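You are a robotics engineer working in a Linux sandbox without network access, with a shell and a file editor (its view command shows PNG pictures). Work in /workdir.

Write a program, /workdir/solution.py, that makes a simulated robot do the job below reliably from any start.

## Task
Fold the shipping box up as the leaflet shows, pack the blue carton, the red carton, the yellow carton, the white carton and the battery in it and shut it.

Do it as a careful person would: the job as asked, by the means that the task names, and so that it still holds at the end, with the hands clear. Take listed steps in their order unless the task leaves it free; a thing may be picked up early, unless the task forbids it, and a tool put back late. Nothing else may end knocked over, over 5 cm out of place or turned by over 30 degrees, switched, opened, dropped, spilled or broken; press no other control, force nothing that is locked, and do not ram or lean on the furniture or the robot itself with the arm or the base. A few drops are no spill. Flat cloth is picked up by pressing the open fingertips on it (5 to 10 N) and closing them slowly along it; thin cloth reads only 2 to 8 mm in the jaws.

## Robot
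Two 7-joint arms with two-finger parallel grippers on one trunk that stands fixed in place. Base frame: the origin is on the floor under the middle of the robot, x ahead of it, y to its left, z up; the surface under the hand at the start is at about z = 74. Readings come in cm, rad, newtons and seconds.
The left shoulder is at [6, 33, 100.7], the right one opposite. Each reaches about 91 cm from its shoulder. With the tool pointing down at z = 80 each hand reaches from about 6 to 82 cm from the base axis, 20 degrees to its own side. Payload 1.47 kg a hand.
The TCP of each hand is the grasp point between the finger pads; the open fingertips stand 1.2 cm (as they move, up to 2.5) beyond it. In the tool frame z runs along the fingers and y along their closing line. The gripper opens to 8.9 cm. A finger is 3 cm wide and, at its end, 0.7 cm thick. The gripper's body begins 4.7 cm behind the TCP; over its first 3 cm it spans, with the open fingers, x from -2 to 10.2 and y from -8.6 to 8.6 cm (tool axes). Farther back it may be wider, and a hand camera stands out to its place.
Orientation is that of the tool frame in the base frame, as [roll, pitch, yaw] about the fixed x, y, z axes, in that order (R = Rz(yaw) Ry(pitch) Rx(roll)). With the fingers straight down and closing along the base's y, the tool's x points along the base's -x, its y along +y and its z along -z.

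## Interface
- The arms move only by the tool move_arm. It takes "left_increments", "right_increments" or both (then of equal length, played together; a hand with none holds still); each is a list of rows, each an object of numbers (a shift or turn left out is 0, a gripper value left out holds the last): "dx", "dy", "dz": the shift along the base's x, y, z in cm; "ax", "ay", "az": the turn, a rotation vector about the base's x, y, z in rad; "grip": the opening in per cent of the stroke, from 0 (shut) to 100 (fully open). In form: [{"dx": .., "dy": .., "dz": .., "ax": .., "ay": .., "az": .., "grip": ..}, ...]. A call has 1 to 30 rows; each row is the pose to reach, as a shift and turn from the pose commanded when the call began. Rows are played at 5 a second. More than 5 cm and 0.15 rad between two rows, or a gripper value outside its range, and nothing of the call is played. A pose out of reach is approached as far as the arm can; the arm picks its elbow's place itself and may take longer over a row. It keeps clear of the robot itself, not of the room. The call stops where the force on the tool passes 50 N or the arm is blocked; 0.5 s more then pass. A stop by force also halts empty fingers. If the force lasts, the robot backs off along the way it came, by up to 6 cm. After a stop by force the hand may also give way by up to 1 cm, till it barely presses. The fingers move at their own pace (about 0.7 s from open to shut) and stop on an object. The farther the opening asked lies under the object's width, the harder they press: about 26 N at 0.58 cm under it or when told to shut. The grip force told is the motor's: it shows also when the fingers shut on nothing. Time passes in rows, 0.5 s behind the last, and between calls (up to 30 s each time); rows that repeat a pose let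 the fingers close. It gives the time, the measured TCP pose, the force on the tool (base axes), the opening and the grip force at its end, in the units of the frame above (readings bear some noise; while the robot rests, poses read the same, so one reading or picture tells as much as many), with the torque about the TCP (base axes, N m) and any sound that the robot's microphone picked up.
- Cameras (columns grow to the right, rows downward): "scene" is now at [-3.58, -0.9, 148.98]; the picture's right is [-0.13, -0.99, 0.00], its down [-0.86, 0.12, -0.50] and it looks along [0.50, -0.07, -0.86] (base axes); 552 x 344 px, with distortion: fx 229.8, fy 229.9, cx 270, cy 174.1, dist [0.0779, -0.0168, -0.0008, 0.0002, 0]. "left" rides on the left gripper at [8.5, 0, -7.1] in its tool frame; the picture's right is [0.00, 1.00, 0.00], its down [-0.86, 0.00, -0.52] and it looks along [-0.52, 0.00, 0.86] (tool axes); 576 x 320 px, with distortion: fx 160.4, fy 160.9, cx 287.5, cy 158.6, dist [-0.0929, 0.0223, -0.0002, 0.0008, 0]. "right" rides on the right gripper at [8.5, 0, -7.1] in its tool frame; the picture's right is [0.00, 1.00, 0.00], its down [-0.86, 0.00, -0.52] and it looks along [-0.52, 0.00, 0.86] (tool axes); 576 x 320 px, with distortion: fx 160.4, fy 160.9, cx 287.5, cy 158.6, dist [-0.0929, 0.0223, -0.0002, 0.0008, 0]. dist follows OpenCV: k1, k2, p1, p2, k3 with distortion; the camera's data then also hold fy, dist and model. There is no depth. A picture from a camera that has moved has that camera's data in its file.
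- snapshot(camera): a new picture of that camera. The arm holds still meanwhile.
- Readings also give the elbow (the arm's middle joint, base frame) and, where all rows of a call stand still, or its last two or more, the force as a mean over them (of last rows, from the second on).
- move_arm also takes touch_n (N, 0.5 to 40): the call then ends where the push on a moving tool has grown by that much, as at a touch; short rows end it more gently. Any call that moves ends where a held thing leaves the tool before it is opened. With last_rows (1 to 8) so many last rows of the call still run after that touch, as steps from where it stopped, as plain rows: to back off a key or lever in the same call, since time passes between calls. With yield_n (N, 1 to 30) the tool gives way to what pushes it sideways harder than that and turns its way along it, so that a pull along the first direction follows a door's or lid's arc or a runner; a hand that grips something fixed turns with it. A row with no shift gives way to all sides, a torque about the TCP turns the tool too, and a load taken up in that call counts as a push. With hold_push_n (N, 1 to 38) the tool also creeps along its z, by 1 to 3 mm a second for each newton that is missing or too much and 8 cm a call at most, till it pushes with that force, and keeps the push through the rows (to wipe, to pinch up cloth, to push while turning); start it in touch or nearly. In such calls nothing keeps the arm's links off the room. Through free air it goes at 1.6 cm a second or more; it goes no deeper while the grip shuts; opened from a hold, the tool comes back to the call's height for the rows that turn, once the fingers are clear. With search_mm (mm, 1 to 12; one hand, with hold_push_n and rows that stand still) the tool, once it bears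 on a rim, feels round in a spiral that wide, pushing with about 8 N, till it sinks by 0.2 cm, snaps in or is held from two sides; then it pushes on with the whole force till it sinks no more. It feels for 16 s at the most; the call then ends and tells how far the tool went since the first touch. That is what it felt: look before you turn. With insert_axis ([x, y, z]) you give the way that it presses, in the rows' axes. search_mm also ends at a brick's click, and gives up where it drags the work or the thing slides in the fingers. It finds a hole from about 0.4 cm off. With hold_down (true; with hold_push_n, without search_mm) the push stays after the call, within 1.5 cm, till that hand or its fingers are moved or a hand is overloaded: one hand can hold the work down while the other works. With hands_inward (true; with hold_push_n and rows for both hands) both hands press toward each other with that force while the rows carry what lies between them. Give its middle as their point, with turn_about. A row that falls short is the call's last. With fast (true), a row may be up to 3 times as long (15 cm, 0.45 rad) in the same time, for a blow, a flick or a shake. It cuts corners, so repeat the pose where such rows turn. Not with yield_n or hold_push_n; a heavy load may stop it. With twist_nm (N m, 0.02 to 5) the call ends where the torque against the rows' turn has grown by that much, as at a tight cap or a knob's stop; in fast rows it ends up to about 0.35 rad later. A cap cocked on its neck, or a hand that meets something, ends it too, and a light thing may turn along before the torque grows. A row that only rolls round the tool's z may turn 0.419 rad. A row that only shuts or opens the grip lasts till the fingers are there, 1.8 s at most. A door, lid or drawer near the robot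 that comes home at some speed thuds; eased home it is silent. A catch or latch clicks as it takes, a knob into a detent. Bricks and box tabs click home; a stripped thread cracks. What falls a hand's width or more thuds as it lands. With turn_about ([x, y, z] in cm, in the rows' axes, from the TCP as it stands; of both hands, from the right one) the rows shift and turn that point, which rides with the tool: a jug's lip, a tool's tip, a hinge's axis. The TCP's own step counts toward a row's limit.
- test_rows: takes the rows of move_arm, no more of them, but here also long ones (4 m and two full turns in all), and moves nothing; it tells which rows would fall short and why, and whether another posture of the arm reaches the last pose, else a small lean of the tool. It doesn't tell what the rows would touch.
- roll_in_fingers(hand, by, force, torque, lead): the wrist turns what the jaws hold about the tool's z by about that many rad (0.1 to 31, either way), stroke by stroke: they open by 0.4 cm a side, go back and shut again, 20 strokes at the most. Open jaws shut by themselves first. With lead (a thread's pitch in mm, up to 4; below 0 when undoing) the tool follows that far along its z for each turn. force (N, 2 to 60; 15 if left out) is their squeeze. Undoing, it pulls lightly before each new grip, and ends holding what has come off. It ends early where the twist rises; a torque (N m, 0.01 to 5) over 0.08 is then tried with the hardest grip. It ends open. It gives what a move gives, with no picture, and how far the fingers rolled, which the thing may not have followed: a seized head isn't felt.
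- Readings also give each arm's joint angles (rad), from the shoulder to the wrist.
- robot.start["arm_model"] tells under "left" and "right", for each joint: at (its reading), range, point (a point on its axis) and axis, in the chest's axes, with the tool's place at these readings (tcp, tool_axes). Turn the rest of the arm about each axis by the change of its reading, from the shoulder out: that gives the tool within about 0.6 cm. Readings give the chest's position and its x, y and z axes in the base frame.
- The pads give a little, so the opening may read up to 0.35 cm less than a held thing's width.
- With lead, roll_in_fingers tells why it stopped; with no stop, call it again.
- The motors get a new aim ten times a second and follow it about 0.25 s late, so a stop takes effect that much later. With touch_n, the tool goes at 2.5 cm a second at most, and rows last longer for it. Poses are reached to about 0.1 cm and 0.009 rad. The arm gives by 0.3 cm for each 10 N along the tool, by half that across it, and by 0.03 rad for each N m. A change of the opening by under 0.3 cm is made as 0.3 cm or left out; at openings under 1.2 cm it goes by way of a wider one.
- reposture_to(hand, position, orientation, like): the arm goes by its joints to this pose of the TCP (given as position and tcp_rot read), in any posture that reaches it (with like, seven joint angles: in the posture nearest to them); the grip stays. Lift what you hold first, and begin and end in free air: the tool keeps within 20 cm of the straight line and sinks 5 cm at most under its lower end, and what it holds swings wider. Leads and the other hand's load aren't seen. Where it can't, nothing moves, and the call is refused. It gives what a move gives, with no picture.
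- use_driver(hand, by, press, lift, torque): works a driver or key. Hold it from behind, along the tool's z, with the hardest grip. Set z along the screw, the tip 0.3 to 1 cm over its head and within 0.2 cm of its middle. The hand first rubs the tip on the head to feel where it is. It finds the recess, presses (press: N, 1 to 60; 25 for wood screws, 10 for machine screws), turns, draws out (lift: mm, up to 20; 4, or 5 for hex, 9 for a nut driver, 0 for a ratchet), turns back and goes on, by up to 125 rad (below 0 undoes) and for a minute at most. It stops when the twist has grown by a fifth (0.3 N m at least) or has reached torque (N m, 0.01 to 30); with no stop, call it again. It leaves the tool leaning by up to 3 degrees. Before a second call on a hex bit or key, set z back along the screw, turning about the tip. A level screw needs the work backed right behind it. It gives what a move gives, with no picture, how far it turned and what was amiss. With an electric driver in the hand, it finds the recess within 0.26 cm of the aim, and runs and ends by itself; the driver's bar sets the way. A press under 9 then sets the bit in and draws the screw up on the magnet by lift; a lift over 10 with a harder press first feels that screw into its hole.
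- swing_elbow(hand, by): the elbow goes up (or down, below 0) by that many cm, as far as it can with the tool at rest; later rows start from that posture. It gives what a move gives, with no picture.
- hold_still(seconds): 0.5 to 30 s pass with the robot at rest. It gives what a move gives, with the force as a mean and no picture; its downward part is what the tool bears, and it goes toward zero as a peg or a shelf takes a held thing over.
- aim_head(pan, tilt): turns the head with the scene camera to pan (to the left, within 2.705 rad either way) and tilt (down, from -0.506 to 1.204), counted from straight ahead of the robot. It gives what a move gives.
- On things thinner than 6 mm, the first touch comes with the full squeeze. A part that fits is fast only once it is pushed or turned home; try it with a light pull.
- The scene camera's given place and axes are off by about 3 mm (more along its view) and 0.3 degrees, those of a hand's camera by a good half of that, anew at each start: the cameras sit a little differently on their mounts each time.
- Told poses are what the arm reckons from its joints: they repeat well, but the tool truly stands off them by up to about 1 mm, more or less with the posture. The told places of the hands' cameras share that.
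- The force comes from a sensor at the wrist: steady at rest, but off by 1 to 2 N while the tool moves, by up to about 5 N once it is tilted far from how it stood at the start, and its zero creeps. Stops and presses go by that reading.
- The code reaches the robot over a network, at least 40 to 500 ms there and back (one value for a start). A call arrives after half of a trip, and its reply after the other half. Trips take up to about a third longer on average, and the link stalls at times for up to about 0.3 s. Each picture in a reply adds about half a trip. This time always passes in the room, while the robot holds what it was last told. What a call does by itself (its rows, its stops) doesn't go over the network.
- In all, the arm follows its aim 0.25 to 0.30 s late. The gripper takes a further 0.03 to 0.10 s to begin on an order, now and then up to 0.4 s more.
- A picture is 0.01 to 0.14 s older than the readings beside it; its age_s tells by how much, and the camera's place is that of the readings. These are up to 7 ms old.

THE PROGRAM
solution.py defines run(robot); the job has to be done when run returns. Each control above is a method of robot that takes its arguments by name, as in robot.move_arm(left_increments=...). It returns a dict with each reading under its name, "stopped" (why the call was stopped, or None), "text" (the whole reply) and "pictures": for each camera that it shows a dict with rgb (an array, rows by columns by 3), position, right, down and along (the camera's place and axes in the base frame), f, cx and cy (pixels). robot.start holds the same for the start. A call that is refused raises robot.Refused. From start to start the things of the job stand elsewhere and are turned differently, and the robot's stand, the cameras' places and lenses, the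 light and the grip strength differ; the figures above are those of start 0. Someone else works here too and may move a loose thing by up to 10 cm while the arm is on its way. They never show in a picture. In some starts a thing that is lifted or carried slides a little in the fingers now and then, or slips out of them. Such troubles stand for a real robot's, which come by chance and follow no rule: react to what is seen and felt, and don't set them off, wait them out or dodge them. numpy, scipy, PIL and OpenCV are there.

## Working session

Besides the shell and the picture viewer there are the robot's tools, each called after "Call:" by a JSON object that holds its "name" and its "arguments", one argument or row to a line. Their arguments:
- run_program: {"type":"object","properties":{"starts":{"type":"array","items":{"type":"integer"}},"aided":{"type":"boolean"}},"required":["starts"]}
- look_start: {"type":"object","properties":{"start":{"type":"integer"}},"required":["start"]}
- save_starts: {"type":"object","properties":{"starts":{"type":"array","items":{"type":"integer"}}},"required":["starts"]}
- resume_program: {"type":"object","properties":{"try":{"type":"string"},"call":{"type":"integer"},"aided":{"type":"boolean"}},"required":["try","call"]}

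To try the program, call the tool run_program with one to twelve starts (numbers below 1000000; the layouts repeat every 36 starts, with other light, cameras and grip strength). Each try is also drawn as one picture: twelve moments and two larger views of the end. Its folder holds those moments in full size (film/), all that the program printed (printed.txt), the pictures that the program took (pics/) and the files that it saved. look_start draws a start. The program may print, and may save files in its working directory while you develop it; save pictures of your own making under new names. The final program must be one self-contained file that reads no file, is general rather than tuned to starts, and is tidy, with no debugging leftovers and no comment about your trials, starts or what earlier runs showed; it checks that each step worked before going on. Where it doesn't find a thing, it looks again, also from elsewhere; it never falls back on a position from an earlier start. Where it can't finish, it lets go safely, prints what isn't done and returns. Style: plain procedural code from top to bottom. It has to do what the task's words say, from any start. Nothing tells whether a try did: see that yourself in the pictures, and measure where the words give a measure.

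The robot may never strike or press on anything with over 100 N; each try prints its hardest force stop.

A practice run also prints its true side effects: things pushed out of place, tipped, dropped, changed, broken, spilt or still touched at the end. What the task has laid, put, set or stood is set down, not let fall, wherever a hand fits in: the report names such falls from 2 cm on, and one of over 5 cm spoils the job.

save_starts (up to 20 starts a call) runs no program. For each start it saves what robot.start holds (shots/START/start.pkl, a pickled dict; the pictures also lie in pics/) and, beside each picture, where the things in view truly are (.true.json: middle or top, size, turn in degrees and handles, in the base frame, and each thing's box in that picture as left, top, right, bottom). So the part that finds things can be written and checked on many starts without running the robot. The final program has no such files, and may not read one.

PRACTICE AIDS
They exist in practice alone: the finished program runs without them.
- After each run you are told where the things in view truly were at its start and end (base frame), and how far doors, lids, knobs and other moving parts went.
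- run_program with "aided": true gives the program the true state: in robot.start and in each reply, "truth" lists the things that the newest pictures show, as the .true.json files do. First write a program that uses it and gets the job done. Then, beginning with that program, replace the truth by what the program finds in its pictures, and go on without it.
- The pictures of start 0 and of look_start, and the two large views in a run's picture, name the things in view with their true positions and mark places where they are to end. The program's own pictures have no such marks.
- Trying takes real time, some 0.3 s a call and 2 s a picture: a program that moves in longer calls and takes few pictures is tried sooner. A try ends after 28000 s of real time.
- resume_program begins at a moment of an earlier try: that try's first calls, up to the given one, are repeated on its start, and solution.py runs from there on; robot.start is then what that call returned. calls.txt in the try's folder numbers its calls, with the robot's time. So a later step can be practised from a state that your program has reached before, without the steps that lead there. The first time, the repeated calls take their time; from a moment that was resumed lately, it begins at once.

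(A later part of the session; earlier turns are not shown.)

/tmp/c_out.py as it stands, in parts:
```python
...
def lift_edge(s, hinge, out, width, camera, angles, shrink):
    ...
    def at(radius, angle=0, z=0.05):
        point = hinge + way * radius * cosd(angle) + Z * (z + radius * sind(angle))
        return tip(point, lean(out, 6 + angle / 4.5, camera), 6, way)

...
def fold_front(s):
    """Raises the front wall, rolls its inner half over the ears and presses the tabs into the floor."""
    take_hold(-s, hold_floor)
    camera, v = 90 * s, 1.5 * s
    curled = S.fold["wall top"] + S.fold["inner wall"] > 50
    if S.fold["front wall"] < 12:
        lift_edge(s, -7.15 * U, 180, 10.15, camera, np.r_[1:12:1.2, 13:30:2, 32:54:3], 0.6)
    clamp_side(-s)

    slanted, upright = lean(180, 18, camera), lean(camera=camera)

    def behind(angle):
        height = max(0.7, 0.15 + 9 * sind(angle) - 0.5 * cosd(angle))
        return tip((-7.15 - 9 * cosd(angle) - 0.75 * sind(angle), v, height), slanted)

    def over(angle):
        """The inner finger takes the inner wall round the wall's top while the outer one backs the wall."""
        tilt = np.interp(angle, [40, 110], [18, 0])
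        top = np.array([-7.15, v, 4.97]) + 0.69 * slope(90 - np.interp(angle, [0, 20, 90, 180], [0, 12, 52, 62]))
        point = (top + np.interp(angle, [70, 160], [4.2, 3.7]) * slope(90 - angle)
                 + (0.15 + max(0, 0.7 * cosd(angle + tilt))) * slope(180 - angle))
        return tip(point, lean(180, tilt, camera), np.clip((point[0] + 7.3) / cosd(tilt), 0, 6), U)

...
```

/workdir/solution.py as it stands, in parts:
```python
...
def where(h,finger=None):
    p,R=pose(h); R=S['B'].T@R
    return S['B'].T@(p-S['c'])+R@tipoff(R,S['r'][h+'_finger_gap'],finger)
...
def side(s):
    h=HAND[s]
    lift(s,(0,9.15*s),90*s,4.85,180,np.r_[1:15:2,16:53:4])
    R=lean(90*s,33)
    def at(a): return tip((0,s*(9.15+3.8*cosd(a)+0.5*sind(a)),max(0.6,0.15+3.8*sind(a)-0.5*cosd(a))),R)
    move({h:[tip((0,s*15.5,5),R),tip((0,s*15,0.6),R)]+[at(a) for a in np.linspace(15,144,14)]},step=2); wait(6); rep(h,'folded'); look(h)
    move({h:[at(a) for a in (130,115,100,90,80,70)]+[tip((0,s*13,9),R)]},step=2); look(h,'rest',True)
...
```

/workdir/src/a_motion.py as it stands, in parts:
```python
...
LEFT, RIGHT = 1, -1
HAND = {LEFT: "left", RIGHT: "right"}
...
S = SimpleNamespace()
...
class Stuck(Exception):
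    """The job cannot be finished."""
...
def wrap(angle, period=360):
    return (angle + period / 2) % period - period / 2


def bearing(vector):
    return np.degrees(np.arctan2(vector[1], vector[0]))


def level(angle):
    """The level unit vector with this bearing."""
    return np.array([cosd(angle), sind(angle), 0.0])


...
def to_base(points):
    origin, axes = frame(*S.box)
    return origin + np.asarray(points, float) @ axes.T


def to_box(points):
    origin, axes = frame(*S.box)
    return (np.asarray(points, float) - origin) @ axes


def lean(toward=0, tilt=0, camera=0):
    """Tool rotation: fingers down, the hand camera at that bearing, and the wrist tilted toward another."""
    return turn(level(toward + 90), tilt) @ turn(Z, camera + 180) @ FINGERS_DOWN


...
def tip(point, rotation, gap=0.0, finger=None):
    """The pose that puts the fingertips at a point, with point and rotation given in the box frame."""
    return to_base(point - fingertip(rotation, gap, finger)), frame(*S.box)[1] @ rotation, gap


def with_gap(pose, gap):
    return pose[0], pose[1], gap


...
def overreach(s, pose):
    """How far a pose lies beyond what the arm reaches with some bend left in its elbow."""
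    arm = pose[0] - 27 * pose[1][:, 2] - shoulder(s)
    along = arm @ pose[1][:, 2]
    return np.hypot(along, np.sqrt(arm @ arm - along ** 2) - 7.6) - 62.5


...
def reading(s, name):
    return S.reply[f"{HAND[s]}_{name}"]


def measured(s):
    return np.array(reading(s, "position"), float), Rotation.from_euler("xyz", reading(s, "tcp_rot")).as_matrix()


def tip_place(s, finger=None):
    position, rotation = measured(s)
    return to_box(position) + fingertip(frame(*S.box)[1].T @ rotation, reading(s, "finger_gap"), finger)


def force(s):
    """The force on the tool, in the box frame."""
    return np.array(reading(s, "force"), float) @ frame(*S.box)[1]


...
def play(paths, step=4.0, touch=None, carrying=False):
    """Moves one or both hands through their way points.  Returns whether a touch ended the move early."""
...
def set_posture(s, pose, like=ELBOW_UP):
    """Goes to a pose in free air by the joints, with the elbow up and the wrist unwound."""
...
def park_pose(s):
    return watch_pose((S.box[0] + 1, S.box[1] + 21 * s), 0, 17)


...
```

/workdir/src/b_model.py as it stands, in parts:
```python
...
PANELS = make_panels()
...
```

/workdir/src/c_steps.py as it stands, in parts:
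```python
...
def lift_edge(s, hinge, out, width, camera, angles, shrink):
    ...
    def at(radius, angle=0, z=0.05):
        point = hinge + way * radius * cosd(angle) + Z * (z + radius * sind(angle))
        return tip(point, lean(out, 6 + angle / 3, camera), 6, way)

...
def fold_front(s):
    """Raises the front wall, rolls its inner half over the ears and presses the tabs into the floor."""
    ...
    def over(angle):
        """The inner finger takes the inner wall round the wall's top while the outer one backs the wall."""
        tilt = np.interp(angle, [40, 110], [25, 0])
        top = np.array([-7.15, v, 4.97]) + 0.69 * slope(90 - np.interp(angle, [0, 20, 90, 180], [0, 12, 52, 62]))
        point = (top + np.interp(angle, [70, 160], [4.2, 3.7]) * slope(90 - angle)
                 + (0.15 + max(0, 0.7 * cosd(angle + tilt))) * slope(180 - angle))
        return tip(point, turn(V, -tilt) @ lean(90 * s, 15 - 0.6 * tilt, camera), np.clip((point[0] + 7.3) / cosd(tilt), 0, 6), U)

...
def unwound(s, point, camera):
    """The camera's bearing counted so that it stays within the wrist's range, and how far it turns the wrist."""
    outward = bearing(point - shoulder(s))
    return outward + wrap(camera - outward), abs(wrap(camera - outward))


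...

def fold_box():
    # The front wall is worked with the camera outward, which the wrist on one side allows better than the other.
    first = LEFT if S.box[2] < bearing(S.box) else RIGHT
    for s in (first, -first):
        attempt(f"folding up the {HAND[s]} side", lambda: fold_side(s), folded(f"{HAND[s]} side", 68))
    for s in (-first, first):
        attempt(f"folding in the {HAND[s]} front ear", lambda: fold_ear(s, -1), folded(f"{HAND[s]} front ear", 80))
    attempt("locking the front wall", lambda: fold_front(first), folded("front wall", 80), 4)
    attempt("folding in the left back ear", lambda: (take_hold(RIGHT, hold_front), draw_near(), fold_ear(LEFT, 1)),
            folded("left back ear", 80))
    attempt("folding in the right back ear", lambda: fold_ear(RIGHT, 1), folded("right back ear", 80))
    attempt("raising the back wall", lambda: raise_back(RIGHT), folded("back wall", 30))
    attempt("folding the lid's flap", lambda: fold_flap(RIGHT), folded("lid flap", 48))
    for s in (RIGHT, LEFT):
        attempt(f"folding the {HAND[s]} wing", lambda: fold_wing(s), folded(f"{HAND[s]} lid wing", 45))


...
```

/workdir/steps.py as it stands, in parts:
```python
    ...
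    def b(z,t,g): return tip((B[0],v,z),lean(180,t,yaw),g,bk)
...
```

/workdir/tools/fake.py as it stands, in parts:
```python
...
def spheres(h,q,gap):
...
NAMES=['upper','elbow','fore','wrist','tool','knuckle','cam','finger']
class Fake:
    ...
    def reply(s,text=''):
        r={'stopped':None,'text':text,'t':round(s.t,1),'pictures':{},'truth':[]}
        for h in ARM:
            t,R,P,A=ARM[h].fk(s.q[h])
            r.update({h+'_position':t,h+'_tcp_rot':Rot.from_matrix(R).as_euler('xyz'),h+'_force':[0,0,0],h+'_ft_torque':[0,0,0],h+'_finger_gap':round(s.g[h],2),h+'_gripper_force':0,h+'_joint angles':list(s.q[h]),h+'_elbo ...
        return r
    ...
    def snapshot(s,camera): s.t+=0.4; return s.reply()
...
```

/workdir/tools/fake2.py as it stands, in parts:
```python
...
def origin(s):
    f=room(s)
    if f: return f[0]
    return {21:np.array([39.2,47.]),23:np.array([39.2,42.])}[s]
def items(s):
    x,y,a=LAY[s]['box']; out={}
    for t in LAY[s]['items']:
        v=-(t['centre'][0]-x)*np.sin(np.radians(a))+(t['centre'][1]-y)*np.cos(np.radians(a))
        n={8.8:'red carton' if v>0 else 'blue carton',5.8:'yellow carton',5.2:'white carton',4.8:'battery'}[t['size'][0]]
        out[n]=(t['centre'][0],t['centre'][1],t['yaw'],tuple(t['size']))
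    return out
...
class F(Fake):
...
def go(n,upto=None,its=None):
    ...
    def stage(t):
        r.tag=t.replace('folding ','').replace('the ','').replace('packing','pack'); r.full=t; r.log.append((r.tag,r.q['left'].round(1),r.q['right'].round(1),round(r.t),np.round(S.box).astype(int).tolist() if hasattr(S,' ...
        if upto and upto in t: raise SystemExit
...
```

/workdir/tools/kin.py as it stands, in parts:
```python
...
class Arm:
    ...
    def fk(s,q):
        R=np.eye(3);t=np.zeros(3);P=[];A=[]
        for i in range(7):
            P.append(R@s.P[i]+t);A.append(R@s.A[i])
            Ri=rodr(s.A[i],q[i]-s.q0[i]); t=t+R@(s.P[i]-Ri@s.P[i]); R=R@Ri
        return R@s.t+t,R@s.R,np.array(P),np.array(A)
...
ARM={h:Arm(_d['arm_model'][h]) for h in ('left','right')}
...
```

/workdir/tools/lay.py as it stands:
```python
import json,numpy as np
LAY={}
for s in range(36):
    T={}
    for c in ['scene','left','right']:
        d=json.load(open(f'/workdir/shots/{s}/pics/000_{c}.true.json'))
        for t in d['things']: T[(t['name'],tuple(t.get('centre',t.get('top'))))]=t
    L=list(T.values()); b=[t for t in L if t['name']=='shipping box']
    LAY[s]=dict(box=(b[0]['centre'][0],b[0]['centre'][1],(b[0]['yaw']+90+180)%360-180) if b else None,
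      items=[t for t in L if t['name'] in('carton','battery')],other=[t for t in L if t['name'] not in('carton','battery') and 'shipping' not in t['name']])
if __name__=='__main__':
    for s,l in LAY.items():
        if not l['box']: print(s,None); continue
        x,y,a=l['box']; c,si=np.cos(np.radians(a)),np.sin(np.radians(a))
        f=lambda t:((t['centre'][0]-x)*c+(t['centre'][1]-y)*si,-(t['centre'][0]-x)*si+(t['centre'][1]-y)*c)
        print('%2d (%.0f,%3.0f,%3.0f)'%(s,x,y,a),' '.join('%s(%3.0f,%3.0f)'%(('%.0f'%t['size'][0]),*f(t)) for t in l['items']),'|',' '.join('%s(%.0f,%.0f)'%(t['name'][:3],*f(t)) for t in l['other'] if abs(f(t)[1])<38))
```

```bash
cd /workdir; cat > /tmp/h.py <<'E'
import sys; sys.path.insert(0,'/workdir/tools')
import fake2
from fake2 import *
np.set_printoptions(precision=1,suppress=True,linewidth=200)
b0=fake2.build; n,first=int(sys.argv[1]),int(sys.argv[2])
def build():
    m=b0()
    def fb():
        m.S.fold.update({'left side':80,'right side':80}); m.stage('front'); m.fold_front(first); raise SystemExit
    m.fold_box=fb; return m
fake2.build=build
c=F.check; last=[None]
def check(s):
    c(s)
    if s.tag!='front': return
    sp={h:spheres(h,s.q[h],s.g[h]) for h in ARM}; a,b=sp['left'],sp['right']
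    D=np.linalg.norm(a[:,None,:3]-b[None,:,:3],axis=2)-a[:,None,3]-b[None,:,3]; i,j=np.unravel_index(D.argmin(),D.shape)
    if D[i,j]<3.5 and (last[0] is None or abs(last[0]-D[i,j])>0.3):
        last[0]=D[i,j]; o=[]
        for h in ARM:
            t,R,P,A=ARM[h].fk(s.q[h]); o+=[s.m.to_box(t+2.4*R[:,2]),s.q[h]]
        print('%.1f'%D[i,j],NAMES[int(a[i,4])],NAMES[int(b[j,4])],*o)
F.check=check
go(n)
E
python /tmp/h.py 23 1; echo; python /tmp/h.py 35 -1
```

```text
2.5 cam wrist [-8.1  6.9 11.7] [ 0.5 -0.   0.3  2.4 -0.1  0.6 -0.2] [ 1.5 -1.8 -0.3] [ 0.4  0.4  0.1  2.2  0.8  0.5 -0.3]
1.8 cam wrist [-9.3  5.2 11. ] [ 0.5 -0.   0.3  2.4 -0.1  0.6 -0.3] [ 1.5 -1.8 -0.3] [ 0.4  0.4  0.1  2.2  0.8  0.5 -0.3]
0.6 cam wrist [-10.4   3.4  10.3] [ 0.5  0.   0.3  2.3 -0.2  0.7 -0.3] [ 1.5 -1.8 -0.3] [ 0.4  0.4  0.1  2.2  0.8  0.5 -0.3]
-0.2 cam wrist [-11.6   1.7   9.7] [ 0.6  0.1  0.3  2.3 -0.2  0.7 -0.4] [ 1.5 -1.8 -0.3] [ 0.4  0.4  0.1  2.2  0.8  0.5 -0.3]
0.7 cam wrist [-12.8  -0.    9. ] [ 0.6  0.1  0.4  2.3 -0.2  0.7 -0.5] [ 1.5 -1.8 -0.3] [ 0.4  0.4  0.1  2.2  0.8  0.5 -0.3]
3.0 cam wrist [-12.8  -0.    6. ] [ 0.6  0.2  0.3  2.3 -0.3  0.6 -0.4] [ 1.5 -1.8 -0.3] [ 0.4  0.4  0.1  2.2  0.8  0.5 -0.3]
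2.5 cam wrist [-10.2  -0.    6.6] [ 0.7  0.2  0.2  2.3 -0.7  0.5 -0.1] [ 1.5 -1.8 -0.3] [ 0.4  0.4  0.1  2.2  0.8  0.5 -0.3]
2.2 cam wrist [-9.9 -0.   6.9] [ 0.7  0.2  0.2  2.3 -0.7  0.5 -0. ] [ 1.5 -1.8 -0.3] [ 0.4  0.4  0.1  2.2  0.8  0.5 -0.3]
1.9 cam wrist [-9.6 -0.   7.2] [ 0.7  0.2  0.2  2.3 -0.7  0.5 -0. ] [ 1.5 -1.8 -0.3] [ 0.4  0.4  0.1  2.2  0.8  0.5 -0.3]
1.6 cam wrist [-9.2 -0.   7.5] [ 0.8  0.2  0.2  2.3 -0.8  0.5  0. ] [ 1.5 -1.8 -0.3] [ 0.4  0.4  0.1  2.2  0.8  0.5 -0.3]
1.9 cam wrist [-10.    0.    7.7] [ 0.8  0.1  0.2  2.3 -0.8  0.5  0. ] [ 1.5 -1.8 -0.3] [ 0.4  0.4  0.1  2.2  0.8  0.5 -0.3]
2.4 cam wrist [-10.9   0.    7.9] [ 0.8  0.1  0.2  2.4 -0.8  0.5  0. ] [ 1.5 -1.8 -0.3] [ 0.4  0.4  0.1  2.2  0.8  0.5 -0.3]
2.9 cam wrist [-11.7   0.    8. ] [ 0.8  0.1  0.2  2.4 -0.7  0.5  0. ] [ 1.5 -1.8 -0.3] [ 0.4  0.4  0.1  2.2  0.8  0.5 -0.3]
3.3 cam wrist [-8.2  2.5  9.2] [ 0.7  0.1  0.2  2.4 -0.8  0.5 -0. ] [ 2.5 -9.1  0.6] [ 0.6  0.4 -0.1  2.1  0.1  0.6  0.4]
2.4 cam wrist [-7.5  2.5 10. ] [ 0.7  0.1  0.2  2.4 -0.7  0.5 -0.1] [ 2.5 -9.1  0.6] [ 0.6  0.4 -0.1  2.1  0.1  0.6  0.4]
2.9 cam wrist [-5.9  2.5  8.5] [ 0.7  0.1  0.1  2.3 -0.8  0.5 -0.1] [ 2.5 -9.1  0.6] [ 0.6  0.4 -0.1  2.1  0.1  0.6  0.4]
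2.5 cam tool [-5.4  2.5  7.6] [ 0.6  0.2  0.2  2.3 -0.6  0.4 -0.3] [ 2.5 -9.1  0.6] [ 0.6  0.4 -0.1  2.1  0.1  0.6  0.4]
2.2 cam tool [-5.3  2.5  7.2] [ 0.6  0.2  0.2  2.3 -0.5  0.4 -0.4] [ 2.5 -9.1  0.6] [ 0.6  0.4 -0.1  2.1  0.1  0.6  0.4]
1.8 cam tool [-5.2  2.5  6.9] [ 0.6  0.2  0.2  2.3 -0.4  0.4 -0.4] [ 2.5 -9.1  0.6] [ 0.6  0.4 -0.1  2.1  0.1  0.6  0.4]
1.5 cam tool [-5.   2.5  6.5] [ 0.5  0.2  0.2  2.3 -0.4  0.4 -0.5] [ 2.5 -9.1  0.6] [ 0.6  0.4 -0.1  2.1  0.1  0.6  0.4]
1.0 cam tool [-4.9  2.5  5.8] [ 0.5  0.2  0.3  2.3 -0.2  0.4 -0.7] [ 2.5 -9.1  0.6] [ 0.6  0.4 -0.1  2.1  0.1  0.6  0.4]
0.6 cam tool [-4.9  2.5  5.1] [ 0.4  0.3  0.3  2.3 -0.1  0.4 -0.8] [ 2.5 -9.1  0.6] [ 0.6  0.4 -0.1  2.1  0.1  0.6  0.4]
1.0 cam tool [-6.1  2.5  2.1] [ 0.2  0.3  0.5  2.3  0.2  0.4 -1. ] [ 2.5 -9.1  0.6] [ 0.6  0.4 -0.1  2.1  0.1  0.6  0.4]
1.3 cam tool [-6.5  2.5  1.8] [ 0.2  0.3  0.5  2.3  0.2  0.4 -1. ] [ 2.5 -9.1  0.6] [ 0.6  0.4 -0.1  2.1  0.1  0.6  0.4]
1.8 cam tool [-6.8  2.5  1.6] [ 0.2  0.3  0.5  2.3  0.2  0.3 -1. ] [ 2.5 -9.1  4.6] [ 0.6  0.3 -0.2  2.1  0.   0.7  0.4]
2.8 cam knuckle [-6.8  2.5  1.6] [ 0.2  0.3  0.5  2.3  0.2  0.3 -1. ] [ 2.5 -9.1  8.6] [ 0.6  0.2 -0.2  2.1  0.   0.8  0.4]
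2.4 cam finger [-6.8  2.5  1.6] [ 0.2  0.3  0.5  2.3  0.2  0.3 -1. ] [-4.8 -7.5  9. ] [ 0.4  0.  -0.1  2.5  1.   0.7 -0.5]
1.7 cam knuckle [-6.8  2.5  1.6] [ 0.2  0.3  0.5  2.3  0.2  0.3 -1. ] [-6.6 -6.5  8. ] [ 0.4  0.  -0.1  2.5  1.   0.7 -0.5]
1.1 cam knuckle [-6.8  2.5  1.6] [ 0.2  0.3  0.5  2.3  0.2  0.3 -1. ] [-6.6 -6.5  6.5] [ 0.4  0.1 -0.1  2.5  1.1  0.7 -0.6]
3.2 cam knuckle [-6.8  2.5  5.6] [ 0.2  0.2  0.5  2.3  0.2  0.5 -1. ] [-6.6 -6.5  3.4] [ 0.4  0.1 -0.1  2.5  1.2  0.6 -0.7]
2.1 cam knuckle [-6.8  2.5  9.6] [ 0.2  0.1  0.5  2.3  0.2  0.6 -1.1] [-6.6 -6.5  9. ] [ 0.4 -0.  -0.1  2.5  1.   0.7 -0.5]
1.2 cam knuckle [-6.8  2.5  9.6] [ 0.2  0.1  0.5  2.3  0.2  0.6 -1.1] [-6.6 -6.5 11. ] [ 0.4 -0.1 -0.1  2.5  0.9  0.7 -0.4]
2.4 cam knuckle [-6.8  2.5  9.6] [ 0.2  0.1  0.5  2.3  0.2  0.6 -1.1] [-5.4 -8.9 12. ] [ 0.4 -0.1 -0.1  2.5  0.8  0.7 -0.3]

0.8 wrist cam [ 1.5  1.8 -0.3] [ 0.2  0.7  0.1  1.6  0.4  0.9 -0.5] [-3.6 -6.4 12. ] [ 0.4  0.3  0.3  1.9 -0.3  0.8  0.3]
-0.3 wrist cam [ 1.5  1.8 -0.3] [ 0.2  0.7  0.1  1.6  0.4  0.9 -0.5] [-6.6 -4.3 11. ] [ 0.5  0.4  0.3  1.9 -0.3  0.9  0.2]
-1.0 wrist cam [ 1.5  1.8 -0.3] [ 0.2  0.7  0.1  1.6  0.4  0.9 -0.5] [-9.7 -2.1 10. ] [ 0.5  0.5  0.4  1.7 -0.4  0.9  0.2]
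-1.8 fore wrist [ 1.5  1.8 -0.3] [ 0.2  0.7  0.1  1.6  0.4  0.9 -0.5] [-12.8  -0.    9. ] [ 0.6  0.6  0.4  1.6 -0.4  1.   0.1]
-1.2 fore wrist [ 1.5  1.8 -0.3] [ 0.2  0.7  0.1  1.6  0.4  0.9 -0.5] [-12.8   0.    6. ] [ 0.6  0.6  0.4  1.6 -0.4  0.9  0.1]
0.0 fore wrist [ 1.5  1.8 -0.3] [ 0.2  0.7  0.1  1.6  0.4  0.9 -0.5] [-12.8   0.    3. ] [ 0.6  0.7  0.4  1.6 -0.4  0.9  0.2]
0.6 fore wrist [ 1.5  1.8 -0.3] [ 0.2  0.7  0.1  1.6  0.4  0.9 -0.5] [-12.8  -0.    1.5] [ 0.6  0.7  0.3  1.7 -0.4  0.9  0.2]
1.0 fore wrist [ 1.5  1.8 -0.3] [ 0.2  0.7  0.1  1.6  0.4  0.9 -0.5] [-13.3  -0.    0.9] [ 0.6  0.7  0.3  1.7 -0.4  0.8  0.2]
1.4 fore wrist [ 1.5  1.8 -0.3] [ 0.2  0.7  0.1  1.6  0.4  0.9 -0.5] [-14.2  -0.    0.9] [ 0.6  0.7  0.3  1.7 -0.4  0.8  0.2]
1.9 fore wrist [ 1.5  1.8 -0.3] [ 0.2  0.7  0.1  1.6  0.4  0.9 -0.5] [-15.1  -0.    0.9] [ 0.7  0.7  0.4  1.7 -0.4  0.8  0.2]
2.4 fore wrist [ 1.5  1.8 -0.3] [ 0.2  0.7  0.1  1.6  0.4  0.9 -0.5] [-16.   -0.    0.9] [ 0.7  0.7  0.4  1.7 -0.4  0.8  0.2]
1.9 fore wrist [ 1.5  1.8 -0.3] [ 0.2  0.7  0.1  1.6  0.4  0.9 -0.5] [-15.   -0.    0.7] [ 0.7  0.7  0.3  1.7 -0.4  0.8  0.2]
2.3 fore wrist [ 1.5  1.8 -0.3] [ 0.2  0.7  0.1  1.6  0.4  0.9 -0.5] [-15.   -0.   -0.2] [ 0.7  0.7  0.3  1.7 -0.5  0.8  0.2]
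1.8 fore wrist [ 1.5  1.8 -0.3] [ 0.2  0.7  0.1  1.6  0.4  0.9 -0.5] [-13.6  -0.   -0.4] [ 0.6  0.7  0.3  1.7 -0.5  0.8  0.2]
1.3 fore wrist [ 1.5  1.8 -0.3] [ 0.2  0.7  0.1  1.6  0.4  0.9 -0.5] [-13.  -0.   0.] [ 0.6  0.7  0.3  1.7 -0.5  0.8  0.2]
0.9 fore wrist [ 1.5  1.8 -0.3] [ 0.2  0.7  0.1  1.6  0.4  0.9 -0.5] [-12.3   0.    3.2] [ 0.7  0.7  0.3  1.7 -0.5  0.9  0.3]
0.6 fore wrist [ 1.5  1.8 -0.3] [ 0.2  0.7  0.1  1.6  0.4  0.9 -0.5] [-11.6   0.    4.7] [ 0.7  0.6  0.3  1.6 -0.6  0.9  0.3]
1.1 fore wrist [ 1.5  1.8 -0.3] [ 0.2  0.7  0.1  1.6  0.4  0.9 -0.5] [-11.7  -0.    8. ] [ 0.8  0.6  0.2  1.6 -0.6  1.   0.4]
2.3 fore wrist [1.5 1.8 3.3] [ 0.2  0.7  0.1  1.6  0.4  1.  -0.5] [-11.7  -0.    8. ] [ 0.8  0.6  0.2  1.6 -0.6  1.   0.4]
3.5 fore wrist [1.5 1.8 6.8] [ 0.2  0.6  0.1  1.6  0.4  1.1 -0.5] [-11.7  -0.    8. ] [ 0.8  0.6  0.2  1.6 -0.6  1.   0.4]
3.2 fore wrist [2.2 7.7 6.9] [ 0.4  0.6 -0.   1.6  0.1  1.  -0.3] [-11.7  -0.    8. ] [ 0.8  0.6  0.2  1.6 -0.6  1.   0.4]
1.9 fore wrist [2.5 9.7 4.5] [ 0.4  0.6 -0.1  1.6  0.1  0.9 -0.3] [-11.7  -0.    8. ] [ 0.8  0.6  0.2  1.6 -0.6  1.   0.4]
1.0 fore wrist [2.5 9.7 2. ] [ 0.4  0.7 -0.1  1.6  0.1  0.8 -0.3] [-11.7  -0.    8. ] [ 0.8  0.6  0.2  1.6 -0.6  1.   0.4]
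0.6 fore wrist [2.5 9.7 1. ] [ 0.4  0.7 -0.1  1.6  0.1  0.8 -0.3] [-11.7  -0.    8. ] [ 0.8  0.6  0.2  1.6 -0.6  1.   0.4]
0.3 fore wrist [2.5 9.1 1. ] [ 0.4  0.7 -0.1  1.7  0.   0.8 -0.2] [-11.7  -0.    8. ] [ 0.8  0.6  0.2  1.6 -0.6  1.   0.4]
2.0 fore wrist [2.5 9.1 0.6] [ 0.4  0.7 -0.1  1.7  0.   0.8 -0.2] [-13.9  -0.6   7.5] [ 0.8  0.6  0.2  1.7 -0.7  1.   0.4]
3.2 elbow wrist [2.5 9.1 0.6] [ 0.4  0.7 -0.1  1.7  0.   0.8 -0.2] [-16.1  -1.2   7. ] [ 0.9  0.6  0.3  1.7 -0.7  1.   0.5]
2.2 upper wrist [2.5 9.1 0.6] [ 0.4  0.7 -0.1  1.7  0.   0.8 -0.2] [-20.5  -2.5   6. ] [ 0.9  0.6  0.3  1.7 -0.7  1.1  0.6]
3.0 fore wrist [2.5 9.1 0.6] [ 0.4  0.7 -0.1  1.7  0.   0.8 -0.2] [-13.1  -2.5   7.1] [ 0.8  0.5  0.2  1.8 -0.7  1.   0.4]
1.9 fore wrist [2.5 9.1 0.6] [ 0.4  0.7 -0.1  1.7  0.   0.8 -0.2] [-12.1  -2.5   7.9] [ 0.8  0.5  0.2  1.8 -0.7  1.   0.4]
0.9 fore wrist [2.5 9.1 0.6] [ 0.4  0.7 -0.1  1.7  0.   0.8 -0.2] [-10.9  -2.5   8.5] [ 0.8  0.5  0.2  1.8 -0.7  1.   0.4]
0.1 fore wrist [2.5 9.1 0.6] [ 0.4  0.7 -0.1  1.7  0.   0.8 -0.2] [-9.6 -2.5  8.9] [ 0.8  0.5  0.2  1.8 -0.7  1.   0.4]
-0.7 fore wrist [2.5 9.1 0.6] [ 0.4  0.7 -0.1  1.7  0.   0.8 -0.2] [-8.2 -2.5  9.2] [ 0.8  0.5  0.2  1.7 -0.7  1.   0.3]
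-1.4 fore wrist [2.5 9.1 0.6] [ 0.4  0.7 -0.1  1.7  0.   0.8 -0.2] [-7.5 -2.5 10. ] [ 0.7  0.5  0.2  1.7 -0.7  1.   0.3]
-0.9 fore wrist [2.5 9.1 0.6] [ 0.4  0.7 -0.1  1.7  0.   0.8 -0.2] [-5.6 -2.5  7.9] [ 0.7  0.5  0.2  1.8 -0.6  0.9  0.3]
-0.4 fore wrist [2.5 9.1 0.6] [ 0.4  0.7 -0.1  1.7  0.   0.8 -0.2] [-5.4 -2.5  7.6] [ 0.6  0.5  0.2  1.8 -0.6  0.8  0.2]
0.0 fore wrist [2.5 9.1 0.6] [ 0.4  0.7 -0.1  1.7  0.   0.8 -0.2] [-5.3 -2.5  7.2] [ 0.6  0.5  0.2  1.8 -0.6  0.8  0.2]
0.4 fore wrist [2.5 9.1 0.6] [ 0.4  0.7 -0.1  1.7  0.   0.8 -0.2] [-5.2 -2.5  6.9] [ 0.6  0.5  0.3  1.9 -0.6  0.7  0.2]
0.9 fore wrist [2.5 9.1 0.6] [ 0.4  0.7 -0.1  1.7  0.   0.8 -0.2] [-5.1 -2.5  6.5] [ 0.6  0.5  0.3  1.9 -0.5  0.7  0.2]
1.2 tool cam [2.5 9.1 0.6] [ 0.4  0.7 -0.1  1.7  0.   0.8 -0.2] [-5.  -2.5  6.1] [ 0.5  0.5  0.3  1.9 -0.5  0.7  0.1]
0.8 tool cam [2.5 9.1 0.6] [ 0.4  0.7 -0.1  1.7  0.   0.8 -0.2] [-4.9 -2.5  5.5] [ 0.5  0.5  0.3  1.9 -0.5  0.6  0.1]
0.4 tool cam [2.5 9.1 0.6] [ 0.4  0.7 -0.1  1.7  0.   0.8 -0.2] [-4.9 -2.5  4.6] [ 0.4  0.5  0.4  2.  -0.4  0.5 -0. ]
0.7 tool cam [2.5 9.1 0.6] [ 0.4  0.7 -0.1  1.7  0.   0.8 -0.2] [-5.8 -2.5  2.4] [ 0.3  0.5  0.4  2.  -0.3  0.4 -0.1]
1.1 tool cam [2.5 9.1 0.6] [ 0.4  0.7 -0.1  1.7  0.   0.8 -0.2] [-6.2 -2.5  2. ] [ 0.3  0.6  0.4  2.  -0.3  0.4 -0.1]
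1.5 tool cam [2.5 9.1 0.6] [ 0.4  0.7 -0.1  1.7  0.   0.8 -0.2] [-6.7 -2.5  1.7] [ 0.3  0.6  0.4  2.  -0.3  0.4 -0.1]
2.8 knuckle cam [2.5 9.1 8.6] [ 0.4  0.6 -0.1  1.6  0.   1.  -0.2] [-6.8 -2.5  1.6] [ 0.4  0.6  0.4  2.  -0.3  0.4 -0.1]
2.4 finger cam [-4.8  7.5  9. ] [ 0.   0.5  0.1  1.7  0.5  1.2 -0.7] [-6.8 -2.5  1.6] [ 0.4  0.6  0.4  2.  -0.3  0.4 -0.1]
1.7 knuckle cam [-6.6  6.5  8. ] [ 0.   0.5  0.1  1.8  0.5  1.2 -0.7] [-6.8 -2.5  1.6] [ 0.4  0.6  0.4  2.  -0.3  0.4 -0.1]
1.1 knuckle cam [-6.6  6.5  6.5] [ 0.   0.5  0.1  1.8  0.6  1.2 -0.8] [-6.8 -2.5  1.6] [ 0.4  0.6  0.4  2.  -0.3  0.4 -0.1]
3.2 knuckle cam [-6.6  6.5  3.4] [ 0.   0.6  0.1  1.8  0.6  1.1 -0.8] [-6.8 -2.5  5.6] [ 0.3  0.5  0.5  2.  -0.3  0.5 -0.1]
2.1 knuckle cam [-6.6  6.5  9. ] [ 0.   0.5  0.1  1.8  0.5  1.2 -0.7] [-6.8 -2.5  9.6] [ 0.3  0.4  0.5  2.  -0.2  0.6 -0.1]
1.2 knuckle cam [-6.6  6.5 11. ] [ 0.   0.4  0.1  1.8  0.5  1.2 -0.7] [-6.8 -2.5  9.6] [ 0.3  0.4  0.5  2.  -0.2  0.6 -0.1]
1.7 knuckle cam [-7.1  8.2 11.8] [ 0.1  0.3  0.1  1.9  0.5  1.1 -0.6] [-6.8 -2.5  9.6] [ 0.3  0.4  0.5  2.  -0.2  0.6 -0.1]
2.4 knuckle cam [-7.5  9.8 12.6] [ 0.1  0.3  0.   2.   0.5  1.  -0.6] [-6.8 -2.5  9.6] [ 0.3  0.4  0.5  2.  -0.2  0.6 -0.1]
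3.0 knuckle cam [-8.  11.5 13.4] [ 0.1  0.2  0.   2.1  0.4  0.9 -0.5] [-6.8 -2.5  9.6] [ 0.3  0.4  0.5  2.  -0.2  0.6 -0.1]
```

```bash
cd /workdir; cp src/c_steps.py /tmp/c_in.py; cp /tmp/c_out.py src/c_steps.py; python - <<'E'
p='src/c_steps.py'; s=open(p).read()
s=s.replace("lean(180, 18, camera), lean(camera=camera)","lean(180, 25, camera), lean(camera=camera)").replace("[40, 110], [18, 0]","[40, 110], [25, 0]")
s=s.replace("lean(out, 6 + angle / 4.5, camera)","lean(out, 6 + angle / 3, camera)")
s=s.replace('''def fold_box():
    # The front wall is worked with the camera outward, which the wrist on one side allows better than the other.
    first = LEFT if S.box[2] < bearing(S.box) else RIGHT
''','''def strain_at_front(s):
    """How hard it is for hand s to work the front wall, camera outward, while the other hand holds its side."""
    winding = unwound(s, to_base((0, 0, 0)), S.box[2] + 90 * s)[1]
    return winding + 20 * max(0, overreach(-s, tip((2.5, -9.15 * s, 1), lean())) + 2)


def fold_box():
    first = min(HAND, key=strain_at_front)
''')
open(p,'w').write(s)
E
cat > src/x_aided.py <<'E'


# ---------------------------------------------------------------- development only: truth and logging
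import pickle
np.set_printoptions(precision=1, suppress=True, linewidth=200)
D = SimpleNamespace(n=0, tag="", things={}, lo=None, hi=None, fmax=0, stop_at=STOP_AT, bodies=[])


class Logged:
    def __init__(self, robot):
        self.r, self.start, self.Refused, self.calls = robot, robot.start, robot.Refused, 0

    def __getattr__(self, name):
        def call(**kw):
            self.calls += 1
            try:
                r = getattr(self.r, name)(**kw)
            except self.Refused as e:
                print("   REFUSED", name, e)
                raise
            if name != "snapshot":
                for l in r["text"].split("\n"):
                    if not l.startswith(("t:", "stops so", "left_", "right_", "chest", "head", "truth")) and "joints allow" not in l:
                        print("   NOTE c%d %s: %s | %r" % (self.calls, sys._getframe(2).f_code.co_name, l[:200], r["stopped"]))
                q = np.array([r[h + "_joint angles"] for h in ("left", "right")])
                D.lo, D.hi = (q, q) if D.lo is None else (np.minimum(D.lo, q), np.maximum(D.hi, q))
                if hasattr(S, "box"):
                    S.reply = r
                    TRACE.write("c%d t%.0f %s/%s " % (self.calls, r["t"], sys._getframe(2).f_code.co_name, sys._getframe(2).f_lineno) + " | ".join(
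                        "%s g%.2f F%s q%s" % (tip_place(s), reading(s, "finger_gap"), force(s), np.array(reading(s, "joint angles"))) for s in HAND) + "\n")
                    TRACE.flush()
            return r
        return call


import sys
TRACE = open("trace.txt", "w")


def things_of(reply):
    T = reply.get("truth", [])
    return T.get("things", T) if isinstance(T, dict) else T


def take_truth(T):
    for t in T:
        if "now" in t and t["name"].startswith("shipping box"):
            D.fold[t["name"][13:]] = t["now"]
        elif t["name"] == "shipping box":
            D.box = (t["centre"][0], t["centre"][1], wrap(t["yaw"] + 90), 0.0)
    for t in T:
        if t["name"] in ("carton", "battery"):
            dims = sorted(t["size"])[::-1]
            name = {8.8: "long", 5.8: "yellow carton", 5.2: "white carton", 4.8: "battery"}[dims[0]]
            c = np.array(t["centre"][:2])
            if name == "long":
                known = [n for n in ("red carton", "blue carton") if n in D.items and np.linalg.norm(c - D.items[n][:2]) < 0.5]
                v = (c - D.box[:2]) @ level(D.box[2] + 90)[:2]
                name = known[0] if known else "red carton" if v > 0 else "blue carton"
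            D.items[name] = (*c, t["yaw"], tuple(t["size"]))
        elif t["name"] in ("polish bottle", "pick tin", "oil bottle", "lube bottle", "fret eraser") and not hasattr(D, "origin"):
            ref = {"polish bottle": (0, 0), "pick tin": (-7, 3.5), "oil bottle": (0, 6.5), "lube bottle": (0, 12.5), "fret eraser": (-7, 11.5)}[t["name"]]
            D.origin = np.array(t["centre"][:2]) - ref


def dump(kind, replies, **more):
    pictures, T = {}, []
    for r in replies:
        pictures.update(r["pictures"])
        T += things_of(r)
    take_truth(T)
    D.n += 1
    pickle.dump(dict(kind=kind, tag=D.tag, pictures=pictures, truth=T, box=D.box, fold=dict(D.fold), items=dict(D.items), holder=S.holder and (S.holder[0], S.holder[1].__name__),
                     believed=getattr(S, "box", None), hands={s: (*measured(s), reading(s, "finger_gap"), reading(s, "joint angles")) for s in HAND}, **more), open("look%03d.pkl" % D.n, "wb"))


def stage(what):
    if D.lo is not None:
        print("      q", " ".join("%s%d:%.1f..%.1f" % ("lr"[i], j + 1, D.lo[i, j], D.hi[i, j]) for i in (0, 1) for j in range(7)
                                  if (D.hi[i, j] > 2.7 or D.lo[i, j] < -2.7 or j == 5 and D.lo[i, j] < 0.1)))
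    D.tag, D.lo = what, None
    print("== %s  (call %d, t=%.0f)" % (what, S.robot.calls, S.reply["t"]))
    if D.stop_at and D.stop_at in what:
        raise Stuck("test over")


def show():
    print("   box %.1f %.1f %.0f" % S.box[:3], " ".join("%s=%.0f" % ("".join(w[0] for w in k.split()) if "flap" not in k else "flap", a) for k, a in S.fold.items() if abs(a) > 3))


def survey():
    S.robot = Logged(S.robot)
    D.fold, D.items = {k: 0.0 for k in PANELS}, {}
    dump("start", [S.robot.start])
    S.box, S.fold = D.box, dict(D.fold)
    stage("survey")
    play({s: with_gap(S.aim[s], 0) for s in HAND})
    for s in HAND:
        set_posture(s, park_pose(s))
    look_at_box()
    S.blank, S.items = np.array(S.box), dict(D.items)
    S.table_front = D.origin[0] - 13.3
    print(S.items.keys())


def look_at_box():
    dump("box", [S.robot.snapshot(camera=c) for c in ("scene", "left", "right")])
    S.box, S.fold = D.box, dict(D.fold)
    show()


def look_at_item(s, name):
    dump("item", [S.robot.snapshot(camera=HAND[s])], name=name)
    S.items.update(D.items)
    print("   %s at" % name, to_box((*S.items[name][:2], 74))[:2], "%.0f" % wrap(S.items[name][2] - S.box[2], 180))


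def clutter_heights(cells):
    x, y, grow = cells[..., 0] - D.origin[0], cells[..., 1] - D.origin[1], 0.3
    H = np.zeros(x.shape)
    for cx, cy, r, h in ((0,0,1.6,6.8),(0,0,1.0,8.8),(0,6.5,1.3,7.6),(0,12.5,1.3,6),(-7,3.5,2.1,2.8),(-7,11.5,2.3,3),(17,4.5,7,5.7),(17,4.5,9.5,2.5)):
        H = np.maximum(H, h * (np.hypot(x - cx, y - cy) < r + grow))
    H = np.maximum(H, np.where((y < -16 + grow) & (y > -64 - grow) & (x > 41 - grow) & (x < 52), np.minimum(30, 1 + (x - 41 + grow) * 3.7), 0))
    return np.maximum(H, np.where((y > 0 - grow) & (y < 50) & (x > 30 - grow) & (x < 42), np.minimum(30, 1 + (x - 30 + grow) * 3.7), 0))
E
cat > tools/build.sh <<'E'
#!/bin/bash
# build.sh aided [stop_at]
cd /workdir
if [ "$1" = aided ]; then (cat src/a_motion.py src/b_model.py src/c_steps.py; echo; echo "STOP_AT = '$2'"; cat src/x_aided.py) > solution.py; fi
python -m py_compile solution.py && wc -l solution.py
E
chmod +x tools/build.sh; tools/build.sh aided "back ear"; export OMP_NUM_THREADS=1; python tools/fake2.py 0 2 7 16 | cut -c1-170
```

```text
1163 solution.py
== 0 [ 50.  -1. -20.] t=521 ('GRIP', 'whi', 'skew 15 tilt 0 gap 5.6', True)
   up left side          arms 3.41 knuckle/knuckle
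   up right side         arms 3.41 knuckle/knuckle
   in right front ear    arms 1.59 knuckle/knuckle
   in left front ear     arms 1.61 knuckle/knuckle
   locking front wall    arms 2.23 cam/knuckle | jump -0.56 l1
   in left back ear      arms 1.81 knuckle/cam
   in right back ear     arms 1.81 cam/knuckle
   raising back wall     joint 0.12 l7
   right wing            joint 0.00 r1 | jump -0.76 r7
   left wing             joint 0.00 l1 | jump -0.76 l7
   place                 jump -0.54 r5
   pack blue carton      joint 0.00 r4
   pack red carton       joint 0.01 l4
   tucking in flap       arms 2.89 cam/cam
== 2 [41. -1. 28.] t=527 
   up right side         arms 3.43 knuckle/knuckle
   up left side          arms 3.41 knuckle/knuckle
   in left front ear     arms 1.59 knuckle/knuckle
   in right front ear    arms 1.60 knuckle/knuckle
   locking front wall    arms 2.23 knuckle/cam | joint 0.00 r4 | jump -0.67 l7
   in left back ear      arms 1.83 knuckle/cam
   in right back ear     arms 1.81 cam/knuckle | jump -0.48 l5
   right wing            jump -0.62 r5
   left wing             table 0.02 l | item -1.00 l:bat | joint 0.00 l1 | jump -0.77 l7
   place                 jump -0.60 r1
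   pack blue carton      joint 0.00 r4 | jump -0.52 r5
   pack battery          joint 0.00 l4
   square                jump -0.52 r1
   tucking in flap       arms 2.89 cam/cam
== 7 [50.  9. 29.] t=519 ('GRIP', 'red', 'skew 15 tilt 0 gap 5.9', True) ('GRIP', 'yel', 'skew -15 tilt 0 gap 5.3', True)
   up right side         arms 3.41 knuckle/knuckle
   up left side          arms 3.41 knuckle/knuckle
   in left front ear     arms 1.59 knuckle/knuckle
   in right front ear    arms 1.59 knuckle/knuckle
   locking front wall    arms 2.23 knuckle/cam | joint 0.00 r7 | jump -1.14 r3
   in left back ear      arms 1.82 knuckle/cam
   in right back ear     arms 1.81 cam/knuckle
   raising back wall     joint 0.00 l7
   right wing            jump -0.49 r5
   left wing             item -1.00 l:bat | jump -0.53 l5
   pack battery          joint 0.11 l4
   tucking in flap       arms 2.89 cam/cam
== 16 [ 61. -20.  -8.] t=516 ('GRIP', 'bat', 'skew 0 tilt 14 gap 4.6', True)
   up left side          arms 3.42 knuckle/knuckle
   up right side         arms 3.42 knuckle/knuckle
   in right front ear    arms 1.59 knuckle/knuckle
   in left front ear     arms 1.61 knuckle/knuckle | stretch 0.72 l
   locking front wall    arms 1.50 wrist/wrist | joint 0.09 l7
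   in left back ear      arms 1.82 knuckle/cam
   in right back ear     arms 1.81 cam/knuckle
   left wing             jump -0.50 l5
   square                jump -0.55 r1
   tucking in flap       arms 2.52 cam/fore
```

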